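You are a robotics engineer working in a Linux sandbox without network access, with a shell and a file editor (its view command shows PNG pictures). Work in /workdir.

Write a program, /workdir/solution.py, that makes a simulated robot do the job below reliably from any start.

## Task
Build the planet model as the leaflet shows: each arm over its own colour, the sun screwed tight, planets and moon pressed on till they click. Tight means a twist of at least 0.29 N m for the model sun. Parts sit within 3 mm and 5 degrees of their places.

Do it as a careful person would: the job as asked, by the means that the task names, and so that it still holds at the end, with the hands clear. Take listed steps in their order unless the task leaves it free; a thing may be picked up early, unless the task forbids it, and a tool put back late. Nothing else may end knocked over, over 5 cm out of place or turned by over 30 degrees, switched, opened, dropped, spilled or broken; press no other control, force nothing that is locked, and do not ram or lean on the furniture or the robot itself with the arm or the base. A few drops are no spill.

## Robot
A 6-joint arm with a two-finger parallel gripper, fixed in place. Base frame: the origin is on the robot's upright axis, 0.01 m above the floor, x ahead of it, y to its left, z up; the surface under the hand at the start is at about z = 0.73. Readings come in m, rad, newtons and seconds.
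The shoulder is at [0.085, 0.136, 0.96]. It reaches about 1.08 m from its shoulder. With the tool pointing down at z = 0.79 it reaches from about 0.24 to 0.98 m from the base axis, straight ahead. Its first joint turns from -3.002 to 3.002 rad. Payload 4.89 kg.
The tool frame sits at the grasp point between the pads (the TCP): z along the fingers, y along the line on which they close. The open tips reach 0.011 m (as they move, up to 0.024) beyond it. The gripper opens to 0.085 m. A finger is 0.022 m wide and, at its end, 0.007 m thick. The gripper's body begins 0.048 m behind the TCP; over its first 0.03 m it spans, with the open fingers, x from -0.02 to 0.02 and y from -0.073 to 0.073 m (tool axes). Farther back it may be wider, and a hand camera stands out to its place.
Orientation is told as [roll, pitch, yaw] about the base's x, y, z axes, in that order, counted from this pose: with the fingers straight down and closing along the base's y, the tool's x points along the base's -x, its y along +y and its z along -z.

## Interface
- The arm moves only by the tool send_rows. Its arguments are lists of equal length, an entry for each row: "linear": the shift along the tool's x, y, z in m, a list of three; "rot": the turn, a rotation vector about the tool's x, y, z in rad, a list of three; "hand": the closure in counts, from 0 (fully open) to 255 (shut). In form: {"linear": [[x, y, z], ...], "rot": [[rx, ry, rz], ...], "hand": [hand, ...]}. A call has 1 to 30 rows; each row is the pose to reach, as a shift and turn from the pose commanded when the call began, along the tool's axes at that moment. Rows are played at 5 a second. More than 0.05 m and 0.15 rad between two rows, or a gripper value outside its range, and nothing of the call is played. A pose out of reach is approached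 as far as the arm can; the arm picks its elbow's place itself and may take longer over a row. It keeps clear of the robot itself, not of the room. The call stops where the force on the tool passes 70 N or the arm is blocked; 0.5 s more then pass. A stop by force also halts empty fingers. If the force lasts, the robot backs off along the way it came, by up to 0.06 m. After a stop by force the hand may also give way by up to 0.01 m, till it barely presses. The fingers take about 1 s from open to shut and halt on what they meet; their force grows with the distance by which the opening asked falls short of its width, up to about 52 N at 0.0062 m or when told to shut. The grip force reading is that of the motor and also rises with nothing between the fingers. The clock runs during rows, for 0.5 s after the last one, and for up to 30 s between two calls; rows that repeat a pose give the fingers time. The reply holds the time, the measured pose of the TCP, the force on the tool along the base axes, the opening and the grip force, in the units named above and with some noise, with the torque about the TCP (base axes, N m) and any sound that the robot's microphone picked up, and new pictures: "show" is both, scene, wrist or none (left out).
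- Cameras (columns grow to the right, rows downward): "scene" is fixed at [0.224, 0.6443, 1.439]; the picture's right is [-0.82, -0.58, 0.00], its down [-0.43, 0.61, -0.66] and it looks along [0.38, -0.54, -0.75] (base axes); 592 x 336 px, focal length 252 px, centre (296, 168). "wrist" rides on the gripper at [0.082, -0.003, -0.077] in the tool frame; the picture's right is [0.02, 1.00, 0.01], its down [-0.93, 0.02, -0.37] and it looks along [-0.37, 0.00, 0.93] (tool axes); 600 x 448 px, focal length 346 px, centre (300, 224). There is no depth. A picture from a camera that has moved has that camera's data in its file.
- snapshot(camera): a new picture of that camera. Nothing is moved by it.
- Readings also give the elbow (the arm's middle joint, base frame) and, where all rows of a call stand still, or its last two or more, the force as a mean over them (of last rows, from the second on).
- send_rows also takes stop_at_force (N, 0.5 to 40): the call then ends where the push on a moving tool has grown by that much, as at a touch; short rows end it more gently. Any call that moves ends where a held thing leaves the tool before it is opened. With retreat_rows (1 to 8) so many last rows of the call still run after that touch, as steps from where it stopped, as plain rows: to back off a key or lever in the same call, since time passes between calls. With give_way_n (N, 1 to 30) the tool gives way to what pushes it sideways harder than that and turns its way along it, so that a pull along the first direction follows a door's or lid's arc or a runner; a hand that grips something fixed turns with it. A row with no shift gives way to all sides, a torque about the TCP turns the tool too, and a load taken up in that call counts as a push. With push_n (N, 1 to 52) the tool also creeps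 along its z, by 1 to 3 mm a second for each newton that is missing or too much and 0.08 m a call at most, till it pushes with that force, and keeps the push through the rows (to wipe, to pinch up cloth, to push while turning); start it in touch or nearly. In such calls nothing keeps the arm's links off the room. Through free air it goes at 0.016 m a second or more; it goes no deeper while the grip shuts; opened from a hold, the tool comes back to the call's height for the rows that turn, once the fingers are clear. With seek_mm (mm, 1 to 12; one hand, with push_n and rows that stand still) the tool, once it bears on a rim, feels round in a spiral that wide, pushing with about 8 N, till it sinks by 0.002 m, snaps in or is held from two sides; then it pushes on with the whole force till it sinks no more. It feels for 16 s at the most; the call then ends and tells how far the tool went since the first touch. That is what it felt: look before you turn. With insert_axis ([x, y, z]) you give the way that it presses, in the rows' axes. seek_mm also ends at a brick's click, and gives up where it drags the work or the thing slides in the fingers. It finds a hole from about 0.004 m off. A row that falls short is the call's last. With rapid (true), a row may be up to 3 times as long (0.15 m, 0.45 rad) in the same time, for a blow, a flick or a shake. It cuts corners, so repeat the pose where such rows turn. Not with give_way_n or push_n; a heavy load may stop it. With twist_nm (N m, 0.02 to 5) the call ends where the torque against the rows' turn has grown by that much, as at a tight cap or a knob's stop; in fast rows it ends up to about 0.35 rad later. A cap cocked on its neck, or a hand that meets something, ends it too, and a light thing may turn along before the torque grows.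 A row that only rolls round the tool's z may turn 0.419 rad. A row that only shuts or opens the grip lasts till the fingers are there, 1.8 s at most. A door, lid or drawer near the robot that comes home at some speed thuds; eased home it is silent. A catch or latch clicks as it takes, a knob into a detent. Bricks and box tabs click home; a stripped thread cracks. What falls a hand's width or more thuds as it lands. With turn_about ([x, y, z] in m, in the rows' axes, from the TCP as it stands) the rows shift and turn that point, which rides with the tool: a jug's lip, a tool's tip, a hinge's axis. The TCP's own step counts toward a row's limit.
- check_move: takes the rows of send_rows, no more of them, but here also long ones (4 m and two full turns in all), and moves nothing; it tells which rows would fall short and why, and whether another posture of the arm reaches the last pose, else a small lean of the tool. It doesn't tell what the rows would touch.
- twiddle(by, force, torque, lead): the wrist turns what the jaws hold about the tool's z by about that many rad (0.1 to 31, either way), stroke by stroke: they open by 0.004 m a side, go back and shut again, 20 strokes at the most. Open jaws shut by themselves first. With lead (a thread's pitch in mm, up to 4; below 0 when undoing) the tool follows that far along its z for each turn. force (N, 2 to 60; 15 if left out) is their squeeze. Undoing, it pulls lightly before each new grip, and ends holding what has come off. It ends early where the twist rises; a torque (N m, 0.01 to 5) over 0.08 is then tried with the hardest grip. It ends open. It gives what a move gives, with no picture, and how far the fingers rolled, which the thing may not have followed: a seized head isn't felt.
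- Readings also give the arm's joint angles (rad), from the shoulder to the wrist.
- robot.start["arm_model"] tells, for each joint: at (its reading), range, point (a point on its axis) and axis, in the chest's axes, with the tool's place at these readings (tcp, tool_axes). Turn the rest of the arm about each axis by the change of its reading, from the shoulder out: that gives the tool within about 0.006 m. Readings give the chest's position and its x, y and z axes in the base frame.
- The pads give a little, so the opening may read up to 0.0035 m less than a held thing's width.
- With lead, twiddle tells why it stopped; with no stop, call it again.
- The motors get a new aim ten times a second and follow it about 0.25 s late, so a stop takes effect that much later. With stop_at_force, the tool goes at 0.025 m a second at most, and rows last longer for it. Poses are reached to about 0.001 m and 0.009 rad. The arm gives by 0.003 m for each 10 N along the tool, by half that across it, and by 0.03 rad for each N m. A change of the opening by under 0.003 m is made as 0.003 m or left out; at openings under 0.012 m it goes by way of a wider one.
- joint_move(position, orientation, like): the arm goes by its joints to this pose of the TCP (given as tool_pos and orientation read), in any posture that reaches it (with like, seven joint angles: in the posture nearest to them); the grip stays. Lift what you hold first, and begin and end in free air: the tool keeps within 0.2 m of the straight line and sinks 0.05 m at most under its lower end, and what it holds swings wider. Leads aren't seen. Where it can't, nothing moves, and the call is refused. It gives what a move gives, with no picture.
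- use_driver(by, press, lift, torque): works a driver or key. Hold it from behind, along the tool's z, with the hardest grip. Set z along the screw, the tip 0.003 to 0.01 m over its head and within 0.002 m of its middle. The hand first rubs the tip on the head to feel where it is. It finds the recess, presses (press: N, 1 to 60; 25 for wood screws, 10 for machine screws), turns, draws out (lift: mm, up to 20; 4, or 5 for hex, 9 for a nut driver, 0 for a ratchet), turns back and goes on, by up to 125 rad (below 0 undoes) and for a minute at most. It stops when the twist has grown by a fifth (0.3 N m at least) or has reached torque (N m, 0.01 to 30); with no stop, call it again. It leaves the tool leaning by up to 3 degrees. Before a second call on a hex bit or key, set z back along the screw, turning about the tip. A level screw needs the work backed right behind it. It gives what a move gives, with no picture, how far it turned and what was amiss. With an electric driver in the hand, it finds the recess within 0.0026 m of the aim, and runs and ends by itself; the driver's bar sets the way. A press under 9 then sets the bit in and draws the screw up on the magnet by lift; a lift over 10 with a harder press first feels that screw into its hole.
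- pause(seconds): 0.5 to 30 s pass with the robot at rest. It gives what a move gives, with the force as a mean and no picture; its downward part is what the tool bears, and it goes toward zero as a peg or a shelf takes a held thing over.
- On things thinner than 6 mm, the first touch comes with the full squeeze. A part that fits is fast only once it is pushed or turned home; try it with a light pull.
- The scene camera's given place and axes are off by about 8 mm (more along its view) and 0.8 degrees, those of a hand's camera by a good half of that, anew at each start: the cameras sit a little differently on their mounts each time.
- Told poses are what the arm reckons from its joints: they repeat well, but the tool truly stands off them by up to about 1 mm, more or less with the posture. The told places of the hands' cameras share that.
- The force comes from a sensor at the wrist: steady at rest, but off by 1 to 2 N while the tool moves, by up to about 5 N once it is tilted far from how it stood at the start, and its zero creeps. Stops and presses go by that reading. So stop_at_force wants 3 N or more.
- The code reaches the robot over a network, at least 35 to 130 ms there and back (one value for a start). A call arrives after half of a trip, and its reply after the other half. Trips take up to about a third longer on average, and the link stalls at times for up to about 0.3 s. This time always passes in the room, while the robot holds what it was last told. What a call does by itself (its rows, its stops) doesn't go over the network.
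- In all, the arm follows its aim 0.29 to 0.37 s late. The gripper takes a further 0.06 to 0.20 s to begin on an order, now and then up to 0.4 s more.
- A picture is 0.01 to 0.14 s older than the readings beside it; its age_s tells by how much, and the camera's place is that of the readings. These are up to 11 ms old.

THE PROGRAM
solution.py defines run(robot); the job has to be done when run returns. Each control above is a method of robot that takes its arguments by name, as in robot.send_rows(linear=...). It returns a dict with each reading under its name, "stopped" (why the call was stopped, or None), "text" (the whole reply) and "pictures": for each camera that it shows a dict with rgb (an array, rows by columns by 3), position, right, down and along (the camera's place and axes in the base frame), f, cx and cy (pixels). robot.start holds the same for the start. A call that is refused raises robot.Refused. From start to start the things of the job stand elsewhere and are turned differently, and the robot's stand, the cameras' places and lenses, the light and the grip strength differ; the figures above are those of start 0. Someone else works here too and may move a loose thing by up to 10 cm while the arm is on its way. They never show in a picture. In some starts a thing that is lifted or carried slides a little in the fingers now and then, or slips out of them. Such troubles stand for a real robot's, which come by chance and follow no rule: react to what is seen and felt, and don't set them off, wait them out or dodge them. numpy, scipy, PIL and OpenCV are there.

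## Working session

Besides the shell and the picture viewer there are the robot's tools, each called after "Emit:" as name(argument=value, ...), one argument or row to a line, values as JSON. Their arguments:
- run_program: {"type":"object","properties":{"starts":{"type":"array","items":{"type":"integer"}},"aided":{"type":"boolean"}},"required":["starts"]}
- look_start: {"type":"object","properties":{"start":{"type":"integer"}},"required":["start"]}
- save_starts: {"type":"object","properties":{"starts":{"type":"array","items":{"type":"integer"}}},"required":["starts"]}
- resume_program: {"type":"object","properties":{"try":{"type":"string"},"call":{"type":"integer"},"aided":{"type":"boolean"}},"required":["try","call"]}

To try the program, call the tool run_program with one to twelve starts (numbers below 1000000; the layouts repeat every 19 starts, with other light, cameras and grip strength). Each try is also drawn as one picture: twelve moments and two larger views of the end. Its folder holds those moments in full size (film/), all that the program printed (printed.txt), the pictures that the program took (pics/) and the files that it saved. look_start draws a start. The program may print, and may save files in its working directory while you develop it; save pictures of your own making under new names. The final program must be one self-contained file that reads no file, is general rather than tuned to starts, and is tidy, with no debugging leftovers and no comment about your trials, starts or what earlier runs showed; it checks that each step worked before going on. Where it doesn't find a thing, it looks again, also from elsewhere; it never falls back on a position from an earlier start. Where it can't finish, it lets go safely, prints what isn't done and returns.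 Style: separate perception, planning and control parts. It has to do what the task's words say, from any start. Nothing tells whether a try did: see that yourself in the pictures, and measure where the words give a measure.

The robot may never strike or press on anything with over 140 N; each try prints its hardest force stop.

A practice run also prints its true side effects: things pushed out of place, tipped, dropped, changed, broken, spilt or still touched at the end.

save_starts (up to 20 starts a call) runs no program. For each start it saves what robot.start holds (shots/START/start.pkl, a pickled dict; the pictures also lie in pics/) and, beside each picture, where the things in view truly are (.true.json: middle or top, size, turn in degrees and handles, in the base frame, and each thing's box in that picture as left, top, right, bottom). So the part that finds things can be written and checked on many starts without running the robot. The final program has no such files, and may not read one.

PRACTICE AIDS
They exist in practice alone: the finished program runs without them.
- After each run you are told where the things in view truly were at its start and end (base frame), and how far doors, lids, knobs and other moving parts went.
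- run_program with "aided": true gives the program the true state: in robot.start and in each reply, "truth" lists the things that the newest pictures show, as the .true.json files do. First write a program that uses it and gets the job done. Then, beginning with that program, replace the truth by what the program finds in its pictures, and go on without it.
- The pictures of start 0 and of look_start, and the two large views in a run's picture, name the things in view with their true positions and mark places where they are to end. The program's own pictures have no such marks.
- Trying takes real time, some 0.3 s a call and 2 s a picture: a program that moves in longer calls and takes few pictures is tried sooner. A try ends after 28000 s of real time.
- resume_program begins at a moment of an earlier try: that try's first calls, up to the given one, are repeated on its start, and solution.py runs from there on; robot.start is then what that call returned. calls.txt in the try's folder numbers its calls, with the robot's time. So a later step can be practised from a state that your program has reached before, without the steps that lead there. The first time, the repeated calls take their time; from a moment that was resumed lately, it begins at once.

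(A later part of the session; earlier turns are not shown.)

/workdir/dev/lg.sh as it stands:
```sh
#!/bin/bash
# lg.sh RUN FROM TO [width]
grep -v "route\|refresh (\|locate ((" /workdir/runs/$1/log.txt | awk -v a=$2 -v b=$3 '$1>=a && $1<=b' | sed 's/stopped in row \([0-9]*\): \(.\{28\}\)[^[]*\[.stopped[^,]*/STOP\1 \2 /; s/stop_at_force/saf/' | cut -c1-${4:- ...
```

```bash
cd /workdir && grep -h "sight_stand\|calibrate" runs/027_start36/log.txt | head -12 | cut -c1-330; for r in runs/027*; do grep -h " calibrate" $r/log.txt | head -1 | sed 's/.*->//' | cut -c1-200; done; dev/lg.sh 027_start43 296 364 210
```

```text
   3    6.8 sight_stand (v3 <774.0 220.0 745.0 y10.0 t0.0>) -> <775.4 196.3 745.0 y7.6 t0.6>  
   5    9.6 sight_stand (v5 <775.4 196.3 745.0 y7.6 t0.6>) -> <773.0 207.2 745.0 y7.5 t0.4>  
   8   15.6 sight_stand (v8 <775.4 196.3 745.0 y7.6 t0.6>) -> None  
  10   20.1 sight_stand (v10 <775.4 196.3 745.0 y7.6 t0.6>) -> <771.2 207.8 745.0 y7.5 t0.5>  
  12   26.6 sight_stand (v12 <775.4 196.3 745.0 y7.6 t0.6>) -> None  
  15   32.5 sight_stand (v15 <775.4 196.3 745.0 y7.6 t0.6>) -> None  
  17   37.0 sight_stand (v17 <775.4 196.3 745.0 y7.6 t0.6>) -> <776.9 208.3 745.0 y7.5 t0.7>  
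  19   44.8 sight_stand (v19 <798.0 -484.0 745.0 y5.0 t0.0>) -> None  
  21   50.4 sight_stand (v21 <650.0 0.0 745.0 y0.0 t0.0>) -> None  
  23   55.6 sight_stand (v23 <570.4 311.6 745.0 y0.0 t0.0>) -> None  
  25   60.6 sight_stand (v25 <351.2 547.0 745.0 y0.0 t0.0>) -> None  
  27   66.5 sight_stand (v27 <570.4 -311.6 745.0 y0.0 t0.0>) -> None  
 (<742.7 236.2 754.3 y5.9 t0.0> <-3.3 -2.8 3.1 y0.2 t0.4> 0.9853)  TRUE@16 [0.744, 0.237, 0.829] y-84.0 t0 z[0.755, 0.902]
 (<660.6 142.9 747.4 y40.2 t0.0> <-1.6 -8.8 -4.4 y0.2 t0.1> 0.9746)  TRUE@17 [0.661, 0.143, 0.82] y85.0 t0 z[0.747, 0.893]
 (<444.1 -417.2 750.3 y15.9 t0.0> <1.1 -6.8 -1.7 y0.0 t0.3> 0.9791)  TRUE@17 [0.444, -0.417, 0.825] y-164.0 t0 z[0.75, 0.9]
 (<613.7 224.6 743.5 y0.3 t0.0> <-2.2 6.1 -5.1 y0.1 t0.2> 0.9617)  TRUE@16 [0.614, 0.224, 0.817] y45.0 t0 z[0.743, 0.89]
 (<677.5 185.3 748.9 y-1.5 t0.0> <0.1 5.2 -1.5 y-0.3 t0.1> 0.966)  TRUE@17 [0.678, 0.185, 0.824] y179.0 t0 z[0.749, 0.9]
 (<700.6 302.5 754.7 y15.2 t0.0> <-5.4 1.7 -2.4 y-0.4 t0.4> 0.9719)  TRUE@17 [0.701, 0.302, 0.832] y105.0 t0 z[0.755, 0.908]
 (<638.6 -288.8 740.3 y32.4 t0.0> <-0.8 2.0 -4.2 y0.4 t0.2> 0.98)  TRUE@15 [0.639, -0.289, 0.811] y32.0 t0 z[0.74, 0.883]
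 (<664.3 254.1 746.8 y6.8 t0.0> <-3.4 2.2 3.7 y-0.4 t0.1> 0.9796)  TRUE@16 [0.664, 0.255, 0.818] y-83.0 t0 z[0.747, 0.889]
 (<604.0 196.3 745.0 y9.3 t0.0> <-1.4 3.0 1.6 y0.6 t0.5> 0.9658)  TRUE@16 [0.604, 0.196, 0.82] y144.0 t0 z[0.745, 0.895]
 (<657.8 -241.9 748.7 y31.7 t0.0> <-1.4 2.2 -2.6 y-0.2 t0.3> 0.9815)  TRUE@15 [0.657, -0.242, 0.824] y-148.0 t0 z[0.748, 0.899]
 (<720.1 190.3 756.9 y4.5 t0.0> <-1.9 -0.7 -6.1 y-0.5 t0.1> 0.9852)  TRUE@15 [0.72, 0.191, 0.831] y-86.0 t0 z[0.756, 0.905]
 296  631.6     . 20 150  [0.6818, -0.2899, 0.8459] [0.468, -0.625, 1.127] F [-1.8, 0.3, 1.8] T -0.17 w 0.0348  
 297  632.7     . 2 150 {'show': 'wrist'} [0.6817, -0.2898, 0.8458] [0.469, -0.625, 1.126] F [-1.7, 0.2, 2.2] T -0.16 w 0.0348  
 297  632.7 orient_ball (sun <671.3 -257.7 778.5 y0.0 t0.0> (v287 v289 v291 v293 v295 v297) <712.6 156.8 756.9 y-96.1 t0.0> True) -> (<671.3 -257.7 778.5 y0.0 t0.0> None)  TRUE@285 [0.672, -0.258, 0.779] y-175.
 297  632.7 inspect ( sun) -> <671.3 -257.7 778.5 y0.0 t0.0> 3.4s TRUE@285 [0.672, -0.258, 0.779] y-175.0 t0 z[0.756, 0.801]
 297  632.7 grasp ( sun T24 1.408) -> (<0.0 0.0 12.6 y-100.0 t180.0> 0.04609 0.05809 [0. 0. 1.])  
 297  632.7 > pick ( sun (<0.0 0.0 12.6 y-100.0 t180.0> 0.04609 0.05809 [0. 0. 1.]))
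 298  634.9     . 2 81  [0.6818, -0.2898, 0.8458] [0.469, -0.625, 1.134] F [-1.6, 0.3, 1.7] T -0.15 w 0.0576  
 299  637.0     . 7 81  [0.6715, -0.258, 0.833] [0.002, -0.001, 1.394] F [-0.5, -0.5, 0.8] T 0.01 w 0.0576  
 300  638.1     . 2 81 {'show': 'wrist'} [0.6716, -0.2581, 0.833] [0.002, -0.001, 1.394] F [-0.5, -0.6, 1.1] T 0.0 w 0.0576  
 300  638.1 confirm (sun <671.3 -257.7 778.5 y0.0 t0.0> v300) -> <671.2 -257.8 778.5 y0.0 t0.0>  TRUE@285 [0.672, -0.258, 0.779] y-175.0 t0 z[0.756, 0.801]
 301  640.7     . 9 81 {'saf': 5} [0.6716, -0.2581, 0.7908] [0.003, -0.001, 1.394] F [-1.2, -0.9, 0.9] T 0.03 w 0.0576  
 302  642.4     . 2 255  [0.6715, -0.2581, 0.791] [0.002, -0.001, 1.394] F [-1.1, -0.9, 1.4] T 0.03 w 0.0445  
 303  643.5     . 2 255 {'show': 'wrist'} [0.6715, -0.2581, 0.791] [0.002, -0.001, 1.394] F [-1.3, -0.8, 1.2] T 0.02 w 0.0445  
 303  643.5 measure_held (sun <671.5 -257.8 778.5 y0.0 t0.0> <671.5 -258.1 791.0 y-100.1 t179.9> v303 False) -> <671.3 -257.5 778.5 y0.0 t0.0>  TRUE@303 [0.671, -0.258, 0.779] y-175.0 t0 z[0.756, 0.801]
 304  645.1     . 4 255  [0.6715, -0.2582, 0.8325] [0.003, -0.001, 1.394] F [-0.7, -0.9, -0.9] T -0.01 w 0.0445  
 305  647.4     . 7 255  [0.7054, 0.0521, 0.8322] [0.0, 0.001, 1.452] F [-0.3, -1.0, 0.0] T 0.0 w 0.0445  
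 306  648.5     . 2 255  [0.7055, 0.052, 0.9168] [0.002, 0.001, 1.452] F [-0.1, -0.5, -0.5] T 0.0 w 0.0445  
 307  650.9     . 4 255  [0.7209, 0.1897, 0.9678] [0.005, -0.004, 1.475] F [-0.4, -1.2, -0.2] T 0.0 w 0.0445  
 308  652.1     . 2 255 {'show': 'wrist'} [0.7209, 0.1897, 0.9678] [0.005, -0.004, 1.475] F [-0.3, -0.9, 0.1] T 0.0 w 0.0445  
 308  652.1 measure_held (sun <720.6 190.3 955.3 y4.6 t0.2> <720.9 189.7 967.8 y-95.5 t179.6> v308 True) -> <720.9 190.3 955.7 y4.6 t0.2>  TRUE@308 [0.721, 0.19, 0.956] y-171.0 t0 z[0.933, 0.978]
 308  652.1 track_stand (<720.2 190.4 756.9 y4.5 t0.0> v308) -> <720.7 190.3 756.9 y4.5 t0.0>  TRUE@308 [0.721, 0.19, 0.831] y-85.0 t0 z[0.756, 0.905]
 309  654.5     . 4 255  [0.7206, 0.1899, 0.9675] [0.002, -0.002, 2.976] F [-0.6, -0.8, 0.3] T 0.0 w 0.0445  
 310  655.8     . 3 255  [0.722, 0.1907, 0.942] [0.002, -0.002, 2.976] F [-0.5, -0.4, 0.7] T 0.01 w 0.0445  
 311  658.9     . 19 255 {'saf': 4} [0.7209, 0.1908, 0.9319] [0.003, 0.0, 2.976] F [-3.5, 0.8, 1.2] T -0.01 w 0.0445 STOP12 the force on the tool change , as far along as the tool got"]
 311  658.9 lower ( <720.7 190.3 913.6 y90.6 t0.1> 0.01611 4 0.001) -> 0.00614  end<720.3 190.9 919.8 y90.6 t0.1>
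 312  662.4     . 29 255 {'twist_nm': 0.08} [0.7204, 0.1904, 0.9316] [0.002, 0.002, 1.244] F [-0.8, -0.2, 0.8] T -0.04 w 0.0445 STOP10 the torque grew by the amoun 
 313  663.8     . 2 81  [0.7204, 0.1904, 0.9316] [0.002, 0.001, 1.246] F [0.0, -0.6, 0.7] T 0.02 w 0.0576  
 314  664.7     . 1 81  [0.7204, 0.1904, 0.9316] [0.002, 0.002, 1.084] F [-0.1, -0.4, 1.0] T 0.02 w 0.0576  
 315  666.4     . 2 255  [0.7202, 0.1903, 0.9319] [0.002, 0.002, 1.085] F [-0.1, -0.5, 1.4] T 0.04 w 0.0456  
 316  667.5     . 2 255 {'push_n': 6} [0.7202, 0.1903, 0.9319] [0.002, 0.0, 1.037] F [-1.1, -1.0, 7.7] T 0.06 w 0.0456  
 317  668.7     . 2 255 {'push_n': 6} [0.7202, 0.1903, 0.9319] [0.002, 0.0, 0.988] F [-0.9, -0.7, 4.6] T 0.06 w 0.0456  
 318  669.8     . 2 255 {'push_n': 6} [0.7202, 0.1903, 0.9319] [0.001, 0.0, 0.939] F [-0.9, -1.1, 5.4] T 0.06 w 0.0456  
 319  670.9     . 2 255 {'push_n': 6} [0.7201, 0.1903, 0.9319] [0.003, -0.002, 0.889] F [-0.8, -0.9, 5.2] T 0.06 w 0.0456  
 320  672.0     . 2 255 {'push_n': 6} [0.7201, 0.1903, 0.9319] [0.003, -0.002, 0.841] F [-1.5, -0.6, 6.9] T 0.04 w 0.0456  
 321  674.0     . 2 81  [0.7201, 0.1903, 0.9319] [0.004, -0.002, 0.839] F [-0.6, -0.5, 0.5] T 0.0 w 0.0584  
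 322  674.9     . 1 81  [0.7201, 0.1904, 0.9299] [0.003, -0.002, 1.079] F [-0.4, 0.1, 0.9] T 0.02 w 0.0584  
 323  676.9     . 2 255  [0.7202, 0.1904, 0.9301] [0.003, -0.002, 1.082] F [-0.5, 0.1, 3.7] T 0.01 w 0.0452  
 324  678.0     . 2 255 {'push_n': 12} [0.7202, 0.1904, 0.93] [0.003, -0.002, 1.031] F [-2.3, -1.1, 11.6] T 0.0 w 0.0452  
 325  679.2     . 2 255 {'push_n': 12} [0.7202, 0.1904, 0.93] [0.004, -0.001, 0.983] F [-2.1, -0.7, 11.5] T 0.05 w 0.0452  
 326  680.3     . 2 255 {'push_n': 12} [0.7202, 0.1905, 0.93] [0.003, 0.0, 0.934] F [-2.8, -1.0, 12.1] T 0.06 w 0.0452  
 327  681.6     . 2 255 {'push_n': 12} [0.7202, 0.1905, 0.93] [0.002, 0.0, 0.885] F [-2.2, -0.4, 11.6] T 0.06 w 0.0452  
 328  682.7     . 2 255 {'push_n': 12} [0.7201, 0.1905, 0.93] [0.002, -0.002, 0.833] F [-3.0, -0.8, 13.5] T 0.06 w 0.0452  
 329  683.9     . 2 255 {'push_n': 12} [0.7201, 0.1905, 0.93] [0.004, -0.002, 0.784] F [-2.6, -0.9, 11.9] T 0.06 w 0.0452  
 329  683.9 tighten () -> 0.04  
 330  685.8     . 2 81  [0.7201, 0.1905, 0.93] [0.004, -0.002, 0.784] F [-1.0, -0.8, 1.0] T 0.01 w 0.0584  
 331  687.3     . 4 81  [0.7204, 0.1902, 0.9671] [0.004, -0.002, 0.784] F [-0.5, -0.3, -0.4] T -0.01 w 0.0584  
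 331  687.3 PRINT The sun isn't tight: the twist reached 0.04 N m.
 332  689.1     . 2 81  [0.7001, 0.1824, 1.0467] [0.028, -0.103, 0.794] F [-1.3, -0.5, 0.1] T -0.03 w 0.0584  
 333  690.2     . 2 81 {'show': 'wrist'} [0.7004, 0.1823, 1.0464] [0.03, -0.101, 0.794] F [-1.2, -0.2, 0.3] T -0.03 w 0.0584  
 333  690.2 track_stand (<720.7 190.3 756.9 y4.5 t0.0> v333) -> <720.5 190.3 756.9 y4.4 t0.0>  TRUE@333 [0.721, 0.191, 0.831] y-86.0 t0 z[0.756, 0.905]
 333  690.2 shows_mounted (sun <720.5 190.3 913.6 y-175.6 t0.0> 0 v333) -> True  TRUE@333 [0.721, 0.191, 0.919] y145.0 t0 z[0.897, 0.942]
 333  690.2 grasp ( Earth T24 0 [516]) -> (<0.0 0.0 17.5 y140.0 t180.0> 0.02126 0.03326 [0. 0. 1.])  
 333  690.2 > install ( Jupiter)
 334  693.2     . 10 81  [0.6129, 0.293, 0.8761] [0.241, -0.682, 0.049] F [-2.8, -1.1, 0.9] T -0.07 w 0.0584  
 335  694.1     . 1 81  [0.6117, 0.2923, 0.8409] [0.236, -0.689, 0.065] F [-2.7, -0.9, 1.1] T -0.07 w 0.0584  
 336  695.3     . 2 81 {'show': 'wrist'} [0.6116, 0.2923, 0.8409] [0.236, -0.689, 0.063] F [-2.7, -1.2, 1.0] T -0.05 w 0.0584  
 337  700.1     . 20 81  [0.6378, 0.3195, 0.8405] [0.009, -0.705, -1.436] F [0.6, -2.5, -1.0] T -0.03 w 0.0584  
 338  701.2     . 2 81 {'show': 'wrist'} [0.6381, 0.3193, 0.8397] [0.007, -0.705, -1.435] F [1.0, -2.3, -0.4] T -0.08 w 0.0584  
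 339  702.3     . 1 81  [0.6382, 0.3193, 0.8763] [0.009, -0.703, -1.435] F [1.5, -2.8, -0.8] T -0.13 w 0.0584  
 340  708.8     . 29 81  [0.6518, 0.3251, 0.8761] [0.436, 0.085, 1.812] F [1.1, -1.3, 0.6] T -0.06 w 0.0584  
 341  709.8     . 1 81  [0.6507, 0.3255, 0.8554] [0.445, 0.08, 1.801] F [1.4, -0.9, 0.9] T -0.03 w 0.0584  
 342  710.9     . 2 81 {'show': 'wrist'} [0.6506, 0.3255, 0.8556] [0.443, 0.08, 1.802] F [1.2, -0.8, 0.9] T -0.03 w 0.0584  
 342  710.9 identify ( Jupiter (v336 v338 v342)) -> True  0.55
 342  710.9 orient_ball (Jupiter <632.6 297.7 776.3 y89.8 t0.2> (v336 v338 v342) <712.6 156.8 756.9 y-96.1 t0.0> True) -> (<632.6 297.7 776.3 y0.0 t0.0> None)  TRUE@342 [0.632, 0.298, 0.775] y-138.0 t0 z[0.756,
 342  710.9 inspect ( Jupiter) -> <632.6 297.7 776.3 y0.0 t0.0>  TRUE@342 [0.632, 0.298, 0.775] y-138.0 t0 z[0.756, 0.794]
 342  710.9 grasp ( Jupiter T24 1.775) -> (<0.0 0.0 16.2 y-90.0 t180.0> 0.03596 0.04796 [0. 0. 1.])  
 342  710.9 > pick ( Jupiter (<0.0 0.0 16.2 y-90.0 t180.0> 0.03596 0.04796 [0. 0. 1.]))
 343  713.1     . 2 112  [0.6506, 0.3255, 0.8556] [0.443, 0.08, 1.802] F [1.5, -0.9, 1.3] T -0.04 w 0.0472  
 344  714.1     . 1 112  [0.6499, 0.326, 0.8774] [0.443, 0.08, 1.802] F [1.1, -0.9, 0.1] T -0.06 w 0.0472  
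 345  715.8     . 5 112  [0.6324, 0.2972, 0.8761] [0.002, 0.002, 1.564] F [-0.5, -0.9, 0.6] T -0.01 w 0.0472  
 346  716.7     . 1 112  [0.6327, 0.2974, 0.8336] [0.004, 0.004, 1.564] F [-0.4, -1.0, 1.1] T 0.0 w 0.0472  
 347  717.8     . 2 112 {'show': 'wrist'} [0.6327, 0.2974, 0.834] [0.004, 0.004, 1.564] F [-0.4, -0.8, 0.9] T 0.01 w 0.0472  
 347  717.8 confirm (Jupiter <632.6 297.7 776.3 y0.0 t0.0> v347) -> <631.6 297.4 776.3 y0.0 t0.0>  TRUE@347 [0.632, 0.298, 0.775] y-138.0 t0 z[0.756, 0.794]
 348  720.4     . 9 112 {'saf': 5} [0.6316, 0.2971, 0.7919] [0.004, 0.004, 1.564] F [-0.6, -0.4, 1.1] T 0.01 w 0.0472  
 349  722.3     . 2 255  [0.6316, 0.2972, 0.7924] [0.0, 0.0, 1.564] F [-0.4, -0.5, 2.0] T 0.01 w 0.0341  
 350  723.4     . 2 255 {'show': 'wrist'} [0.6316, 0.2972, 0.7924] [0.002, 0.0, 1.564] F [-0.6, -0.8, 1.8] T 0.02 w 0.0341  
 350  723.4 measure_held (Jupiter <631.6 297.4 776.3 y0.0 t0.1> <631.6 297.2 792.4 y-90.4 t179.9> v350 False) -> <631.7 297.5 776.3 y0.0 t0.1>  TRUE@350 [0.632, 0.297, 0.775] y-138.0 t0 z[0.756, 0.794]
 351  724.9     . 4 255  [0.6319, 0.2973, 0.8338] [0.0, 0.0, 1.564] F [-0.9, -0.7, -0.1] T -0.02 w 0.0341  
 352  726.3     . 3 255  [0.632, 0.2971, 0.9567] [0.002, 0.0, 1.564] F [-0.4, -0.8, -0.1] T -0.01 w 0.0341  
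 353  728.4     . 6 255  [0.8396, 0.198, 0.9562] [0.002, -0.002, 1.637] F [-0.7, -0.7, -0.1] T 0.0 w 0.0341  
 354  729.3     . 1 255  [0.8403, 0.199, 0.9162] [0.002, -0.002, 1.637] F [-0.6, -0.4, 0.4] T 0.0 w 0.0341  
 355  730.4     . 2 255 {'show': 'wrist'} [0.84, 0.1989, 0.9157] [0.004, -0.002, 1.637] F [-0.7, -0.8, 0.6] T 0.0 w 0.0341  
 355  730.4 measure_held (Jupiter <840.1 199.2 899.6 y4.2 t0.3> <840.0 198.9 915.7 y-86.2 t179.7> v355 True) -> <840.0 199.2 899.6 y4.2 t0.3>  TRUE@355 [0.84, 0.199, 0.898] y-133.0 t0 z[0.879, 0.917]
 355  730.4 track_stand (<720.5 190.3 756.9 y4.4 t0.0> v355) -> <720.4 190.7 756.9 y4.3 t0.0>  TRUE@355 [0.721, 0.191, 0.831] y-86.0 t0 z[0.756, 0.905]
 355  730.4 measure_pin (orange arm 0 <720.4 190.7 816.8 y4.3 t0.0> v355) -> [0.8401 0.1999 0.8381]  TRUE@355 [0.776, 0.195, 0.83] y4.0 t0 z[0.816, 0.844]
 356  731.8     . 3 255  [0.8404, 0.1996, 0.8832] [0.004, -0.002, 1.637] F [-1.1, -0.7, 0.4] T 0.0 w 0.0341  
 357  734.9     . 12 255 {'saf': 4} [0.8403, 0.1995, 0.8722] [0.002, -0.002, 1.637] F [0.2, -0.4, 1.5] T 0.03 w 0.0341  
 357  734.9 lower ( <840.1 199.9 857.7 y4.4 t0.0> 0.0093 4 0.001) -> -0.001595  end<840.3 199.8 856.1 y4.2 t0.2>
 358  736.0     . 2 255 {'saf': 6} [0.8406, 0.1995, 0.8704] [0.002, -0.002, 1.637] F [0.4, -0.6, 1.8] T 0.02 w 0.0341  
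 359  737.0     . 1 255 {'saf': 9} [0.8408, 0.1995, 0.8695] [0.002, -0.002, 1.637] F [1.1, -0.6, 1.3] T 0.02 w 0.0341  
 360  737.9     . 1 255 {'saf': 12} [0.8408, 0.1997, 0.8688] [0.002, -0.002, 1.637] F [0.6, -0.3, 1.3] T 0.02 w 0.0341  
 361  739.0     . 2 255 {'saf': 16} [0.841, 0.1996, 0.8678] [0.002, -0.002, 1.637] F [0.3, 0.0, 1.3] T 0.01 w 0.0341  
 362  740.1     . 2 255 {'saf': 22} [0.8411, 0.1997, 0.8662] [0.002, -0.003, 1.637] F [0.4, -0.4, 2.1] T 0.02 w 0.0341  
 363  741.7     . 4 255  [0.8411, 0.2, 0.9085] [0.004, -0.002, 1.637] F [-1.1, -0.8, -0.3] T -0.01 w 0.0341  
 363  741.7 PRINT Jupiter: it doesn't click
 363  741.7 > set_down ( T61)
 364  744.9     . 12 255  [0.7846, 0.0534, 0.8344] [0.0, 0.002, -0.011] F [-0.9, -0.2, 0.0] T 0.01 w 0.0341  
```

```bash
cd /workdir && for r in runs/027*; do echo $r | cut -c10-; awk '/lower \( </{l=$0} /twist_nm/{if(!s){s=1; sub(/.*->/,"",l); printf "short%s |", substr(l,1,9)}} s&&/twist_nm|push_n/{match($0,/, 0\.[0-9]*\] \[/); z=substr($0,RSTART+4,RLENGTH-7); match($0,/ T [-0-9.]*/); t=substr($0,RSTART+3,RLENGTH-3); if($0~/twist_nm/){printf " z%s:%s%s",z,t,($0~/stopped in/?"!":"")}else printf " %s",t} /tighten/{print ""; exit}' $r/log.txt; done
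```

```text
start31
short 0.005498 | z9271:0.03 z927:0.04 z9261:0.04 z9248:0.03 z9237:0.04 z9236:-0.09! 0.14 0.16 0.2 0.24 0.27 0.3 0.17 0.1 0.07 0.16 0.08 0.17 0.42
start32
short 0.005243 | z917:0.06 z9166:0.04 z9158:0.05 z915:0.04 z9139:0.03 z9136:-0.09! 0.2 0.23 0.26 0.29 0.35 0.36 0.38 0.37 0.34 0.36 0.35
start33
short 0.005311 | z9254:0.04 z925:0.0 z9239:0.02 z9234:0.0 z9227:0.03 z9212:-0.12! 0.16 0.17 0.22 0.22 0.3 0.36 0.34 0.09 0.17 0.28
start34
short 0.006888 | z9172:0.01 z9164:0.01 z9156:0.01 z9146:0.01 z9133:-0.03 z913:0.01 z9119:0.03 z9117:-0.13! 0.09 0.13 0.15 0.21 0.17 0.16 0.25 -0.07 0.2 0.07 -0.16 0.44
start35
short 0.007866 | z9268:0.03 z9262:0.01 z9258:0.01 z9239:0.01 z9233:0.03 z9227:0.01 z9217:0.01 z9212:-0.1! 0.13 0.16 0.18 0.25 0.28 0.33 0.36 0.45
start36
start37
short 0.007061 | z9333:0.05 z9328:0.04 z932:0.05 z9313:0.05 z9306:0.05 z9295:0.04 z9288:0.04 z9285:-0.08! 0.14 0.18 0.21 0.26 0.28 0.33 0.38 0.37 0.45
start39
start40
short 0.007131 | z9159:0.02 z915:0.0 z9146:-0.01 z9137:0.02 z9127:-0.01 z9121:0.03 z9112:0.0 z9107:-0.1! 0.13 0.16 0.19 0.23 0.24 0.32 0.34 0.36 0.33 0.34 0.22 0.27
start41
short 0.006793 | z9211:0.04 z9209:0.03 z9205:0.04 z9193:0.05 z919:0.04 z9172:0.04 z917:-0.09! 0.12 0.14 0.15 0.2 0.22 0.25 0.24 0.21 0.2 0.28 0.18 0.37 0.11 0.09 0.01 0.36
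start42
short 0.005256 | z9248:0.04 z9244:0.03 z9235:0.02 z9226:0.03 z922:0.03 z9214:-0.17! 0.18 0.24 0.28 0.31 0.25 0.41
start43
short 0.00614  | z9316:-0.04! 0.06 0.06 0.06 0.06 0.04 0.0 0.05 0.06 0.06 0.06 0.06
```

```bash
cd /workdir && dev/lg.sh 027_start39 166 200 220; grep -h "PRINT\|stopped in" runs/027_start39/log.txt | awk '$1>187' | cut -c1-260 | head
```

```text
 166  374.4     . 2 137 {'show': 'wrist'} [0.439, -0.3664, 0.8452] [-0.358, -0.365, -0.553] F [-0.4, -1.6, 0.8] T 0.05 w 0.0392  
 166  374.4 identify ( green arm (v164 v166)) -> True  0.53
 166  374.4 inspect ( green arm) -> <444.5 -410.4 740.2 y-134.1 t0.2>  TRUE@166 [0.413, -0.428, 0.754] y-134.0 t0 z[0.74, 0.767]
 166  374.4 grasp ( green arm T1 -0.57) -> (<0.0 -0.0 23.8 y-160.0 t180.0> 0.02746 0.03946 [0. 0. 1.])  
 166  374.4 > pick ( green arm (<0.0 -0.0 23.8 y-160.0 t180.0> 0.02746 0.03946 [0. 0. 1.]))
 167  376.2     . 2 137  [0.439, -0.3664, 0.8452] [-0.358, -0.365, -0.553] F [-0.4, -1.5, 1.1] T 0.05 w 0.0392  
 168  379.7     . 14 137  [0.4452, -0.4109, 0.806] [-0.005, 0.002, -1.993] F [0.3, 0.5, 0.2] T 0.01 w 0.0392  
 169  380.9     . 2 137 {'show': 'wrist'} [0.4451, -0.4107, 0.8059] [-0.005, 0.002, -1.991] F [0.6, 0.2, 0.3] T 0.02 w 0.0392  
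 169  380.9 confirm (green arm <444.5 -410.4 740.2 y-134.1 t0.2> v169) -> <444.3 -410.9 740.2 y-134.2 t0.2>  TRUE@169 [0.413, -0.428, 0.754] y-134.0 t0 z[0.74, 0.767]
 170  383.4     . 9 137 {'saf': 5} [0.4448, -0.4107, 0.7642] [-0.007, 0.002, -1.991] F [0.0, -0.2, 0.4] T -0.01 w 0.0392  
 171  385.2     . 2 255  [0.4448, -0.4107, 0.7644] [-0.005, 0.002, -1.992] F [0.4, 0.1, 0.8] T -0.01 w 0.0276  
 172  386.3     . 2 255 {'show': 'wrist'} [0.4448, -0.4107, 0.7644] [-0.005, 0.002, -1.992] F [0.2, 0.3, 0.8] T 0.0 w 0.0276  
 172  386.3 measure_held (green arm <444.6 -411.0 740.2 y-134.2 t0.2> <444.8 -410.7 764.4 y65.9 t179.7> v172 False) -> <444.6 -411.3 740.2 y-134.4 t0.2>  TRUE@172 [0.413, -0.428, 0.754] y-135.0 t0 z[0.74, 0.767]
 173  387.8     . 4 255  [0.4453, -0.4111, 0.8065] [-0.005, 0.002, -1.992] F [0.3, 0.0, -0.2] T 0.01 w 0.0276  
 174  389.3     . 2 255  [0.505, -0.3733, 0.8065] [-0.005, 0.002, -1.992] F [0.1, -0.4, 0.0] T 0.02 w 0.0276  
 175  390.6     . 3 255  [0.505, -0.3738, 0.9006] [-0.007, 0.002, -1.991] F [0.1, 0.0, 0.1] T -0.01 w 0.0276  
 176  395.5     . 21 255  [0.6391, -0.2897, 0.9292] [-0.005, -0.007, 0.92] F [0.0, 0.0, -0.2] T 0.0 w 0.0276  
 177  396.7     . 2 255 {'show': 'wrist'} [0.639, -0.2898, 0.9294] [-0.005, -0.007, 0.918] F [0.0, 0.0, -0.1] T 0.0 w 0.0276  
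 177  396.7 measure_held (green arm <639.4 -289.1 905.2 y32.4 t0.4> <639.0 -289.8 929.4 y-127.4 t179.5> v177 True) -> <639.4 -289.0 905.1 y31.7 t2.2>  TRUE@177 [0.674, -0.278, 0.918] y37.0 t1 z[0.904, 0.933]
 177  396.7 track_stand (<639.1 -288.7 740.3 y32.5 t0.0> v177) -> <639.1 -288.5 740.3 y32.6 t0.0>  TRUE@177 [0.639, -0.289, 0.811] y33.0 t0 z[0.74, 0.883]
 178  397.9     . 2 255  [0.6385, -0.2903, 0.9115] [-0.004, -0.048, 0.934] F [0.6, 0.3, 0.5] T 0.0 w 0.0276  
 179  401.4     . 14 255 {'saf': 20, 'give_way_n': 2} [0.6377, -0.2897, 0.8467] [-0.01, -0.049, 0.931] F [1.7, 0.2, 10.1] T -0.13 w 0.0268  
 179  401.4 lower ( <639.1 -288.5 820.0 y32.6 t0.0> 0.06706 20 0.005) -> 0.00248  end<638.8 -288.2 822.5 y32.5 t0.4>
 180  403.1     . 2 137  [0.6376, -0.2896, 0.8467] [-0.01, -0.049, 0.929] F [0.7, 0.5, 0.6] T 0.02 w 0.0396  
 181  405.5     . 8 137  [0.6371, -0.2888, 0.9275] [-0.005, -0.049, 0.928] F [0.3, 0.2, -0.1] T -0.02 w 0.0396  
 182  406.6     . 2 137  [0.669, -0.2792, 0.9586] [-0.024, -0.131, 0.915] F [0.9, -0.1, 0.1] T 0.0 w 0.0396  
 183  407.8     . 2 137 {'show': 'wrist'} [0.6689, -0.2793, 0.959] [-0.028, -0.133, 0.915] F [0.5, 0.0, 0.1] T -0.01 w 0.0396  
 183  407.8 track_stand (<639.1 -288.5 740.3 y32.6 t0.0> v183) -> <639.0 -288.7 740.3 y32.9 t0.0>  TRUE@183 [0.639, -0.289, 0.811] y33.0 t0 z[0.74, 0.883]
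 183  407.8 shows_mounted (green arm <639.0 -288.7 820.0 y32.9 t0.0> 0 v183) -> False  TRUE@183 [0.675, -0.278, 0.867] y29.0 t20 z[0.836, 0.898]
 184  410.3     . 8 137  [0.7687, -0.2295, 0.9288] [0.494, 0.534, 1.232] F [-1.1, -0.1, -1.4] T 0.03 w 0.0396  
 185  411.4     . 2 137 {'show': 'wrist'} [0.7686, -0.2299, 0.9288] [0.494, 0.534, 1.231] F [-1.3, -0.5, -1.3] T 0.0 w 0.0396  
 185  411.4 track_stand (<639.0 -288.7 740.3 y32.9 t0.0> v185) -> <638.9 -289.3 740.3 y32.9 t0.0>  TRUE@185 [0.639, -0.289, 0.811] y33.0 t0 z[0.74, 0.883]
 185  411.4 shows_mounted (green arm <638.9 -289.3 820.0 y32.9 t0.0> 0 v185) -> False  TRUE@185 [0.675, -0.278, 0.867] y29.0 t20 z[0.836, 0.898]
 186  413.8     . 8 137  [0.6856, -0.1697, 0.9289] [-0.562, 0.529, 0.637] F [-0.4, -1.9, 0.0] T 0.03 w 0.0396  
 187  414.9     . 2 137 {'show': 'wrist'} [0.6858, -0.1699, 0.9287] [-0.558, 0.53, 0.637] F [-0.2, -2.0, 0.0] T 0.02 w 0.0396  
 187  414.9 track_stand (<638.9 -289.3 740.3 y32.9 t0.0> v187) -> <638.7 -288.9 740.3 y32.8 t0.0>  TRUE@187 [0.639, -0.289, 0.811] y33.0 t0 z[0.74, 0.883]
 187  414.9 shows_mounted (green arm <638.7 -288.9 820.0 y32.8 t0.0> 0 v187) -> False  TRUE@187 [0.675, -0.278, 0.867] y29.0 t20 z[0.836, 0.898]
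 187  414.9 PRINT green arm: it doesn't show in its place
 187  414.9 > install ( green arm)
 188  417.2     . 7 137  [0.6677, -0.2785, 0.9576] [-0.024, -0.134, 0.843] F [0.4, 0.6, 0.3] T 0.0 w 0.0396  
 189  418.3     . 2 137 {'show': 'wrist'} [0.6678, -0.2783, 0.9575] [-0.025, -0.132, 0.843] F [0.6, 0.4, 0.1] T 0.01 w 0.0396  
 189  418.3 track_stand (<638.7 -288.9 740.3 y32.8 t0.0> v189) -> <638.9 -288.7 740.3 y32.9 t0.0>  TRUE@189 [0.639, -0.289, 0.811] y33.0 t0 z[0.74, 0.883]
 189  418.3 shows_mounted (green arm <638.9 -288.7 820.0 y32.9 t0.0> 0 v189) -> False  TRUE@189 [0.675, -0.278, 0.867] y29.0 t20 z[0.836, 0.898]
 190  420.7     . 8 137  [0.7714, -0.2353, 0.9291] [0.49, 0.529, 1.161] F [-0.9, -0.5, -2.4] T -0.02 w 0.0396  
 191  421.9     . 2 137 {'show': 'wrist'} [0.7709, -0.2354, 0.929] [0.494, 0.529, 1.161] F [-1.0, -0.3, -1.7] T -0.01 w 0.0396  
 191  421.9 track_stand (<638.9 -288.7 740.3 y32.9 t0.0> v191) -> <639.0 -289.0 740.3 y32.9 t0.0>  TRUE@191 [0.639, -0.289, 0.811] y33.0 t0 z[0.74, 0.883]
 191  421.9 shows_mounted (green arm <639.0 -289.0 820.0 y32.9 t0.0> 0 v191) -> False  TRUE@191 [0.675, -0.278, 0.867] y29.0 t20 z[0.836, 0.898]
 192  424.2     . 8 137  [0.691, -0.1684, 0.9286] [-0.559, 0.531, 0.574] F [-0.5, -2.0, 0.3] T 0.05 w 0.0396  
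 193  425.3     . 2 137 {'show': 'wrist'} [0.6912, -0.1687, 0.9285] [-0.557, 0.533, 0.576] F [-0.3, -1.9, 0.1] T 0.04 w 0.0396  
 193  425.3 track_stand (<639.0 -289.0 740.3 y32.9 t0.0> v193) -> <639.1 -288.9 740.3 y32.9 t0.0>  TRUE@193 [0.639, -0.289, 0.811] y33.0 t0 z[0.74, 0.883]
 193  425.3 shows_mounted (green arm <639.1 -288.9 820.0 y32.9 t0.0> 0 v193) -> False  TRUE@193 [0.675, -0.278, 0.867] y29.0 t20 z[0.836, 0.898]
 194  428.1     . 10 137  [0.5808, -0.3462, 0.9546] [-0.003, -0.731, 0.733] F [2.7, 0.8, -0.3] T 0.11 w 0.0396  
 195  429.3     . 2 137 {'show': 'wrist'} [0.5809, -0.3457, 0.9544] [-0.002, -0.728, 0.733] F [2.8, 0.5, -0.1] T 0.14 w 0.0396  
 196  433.6     . 17 137  [0.5963, -0.2107, 0.9472] [-0.676, -0.543, -0.091] F [0.4, -2.7, 0.9] T 0.1 w 0.0396  
 197  434.7     . 2 137 {'show': 'wrist'} [0.5962, -0.2108, 0.9471] [-0.674, -0.543, -0.094] F [0.5, -3.0, 1.0] T 0.11 w 0.0396  
 198  441.7     . 30 137  [0.6354, -0.3512, 0.9412] [-0.592, 0.128, -3.028] F [2.0, 1.1, -0.9] T 0.14 w 0.0396  
 199  443.8     . 7 137  [0.6454, -0.3835, 0.9409] [-0.839, -0.405, 2.841] F [2.3, 1.8, -1.6] T 0.24 w 0.0396  
 200  444.9     . 2 137 {'show': 'wrist'} [0.6454, -0.3833, 0.9408] [-0.841, -0.405, 2.843] F [2.6, 1.8, -1.6] T 0.27 w 0.0396  
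 200  444.9 locate_on_peg (green arm <639.1 -288.9 820.0 y32.9 t0.0> 0.06306 (v195 v197 v200)) -> None  TRUE@200 [0.675, -0.278, 0.867] y29.0 t20 z[0.836, 0.898]
 313  659.6     . 3 137  [0.7151, -0.2829, 0.8611] [0.611, -0.145, 1.861] F [1.5, 2.7, 3.0] T 0.09 w 0.032 stopped in row 3: the force on the tool passed its limit at 70 N (the  ['stops so far: 1, the hardest at 70 N', 'stopped in row 3: the force on the tool 
 313  659.6 PRINT green arm: the arm stopped on its way
 437  890.2 PRINT green arm: the arm stopped on its way
 438  891.3     . 1 137  [0.696, -0.2604, 0.8788] [-0.646, -0.171, -1.047] F [-0.3, -0.8, -1.3] T -0.05 w 0.038 stopped in row 1: the held thing left the tool; the commanded pose is  ['stops so far: 1, the hardest at 70 N', 'stopped in row 1: the held thing le
 438  891.3 PRINT green arm: the arm stopped on its way
 575 1145.9 PRINT green arm: it is nowhere to be seen
 706 1414.0 PRINT green arm: the arm stopped on its way
 707 1416.1 PRINT Stopped: the arm stopped on its way
 707 1416.1 PRINT Not fitted: green arm, yellow arm, grey arm, sleeve, sun, Jupiter, Saturn, Uranus, Neptune, moon, Mercury, Venus, Earth, Mars.
```

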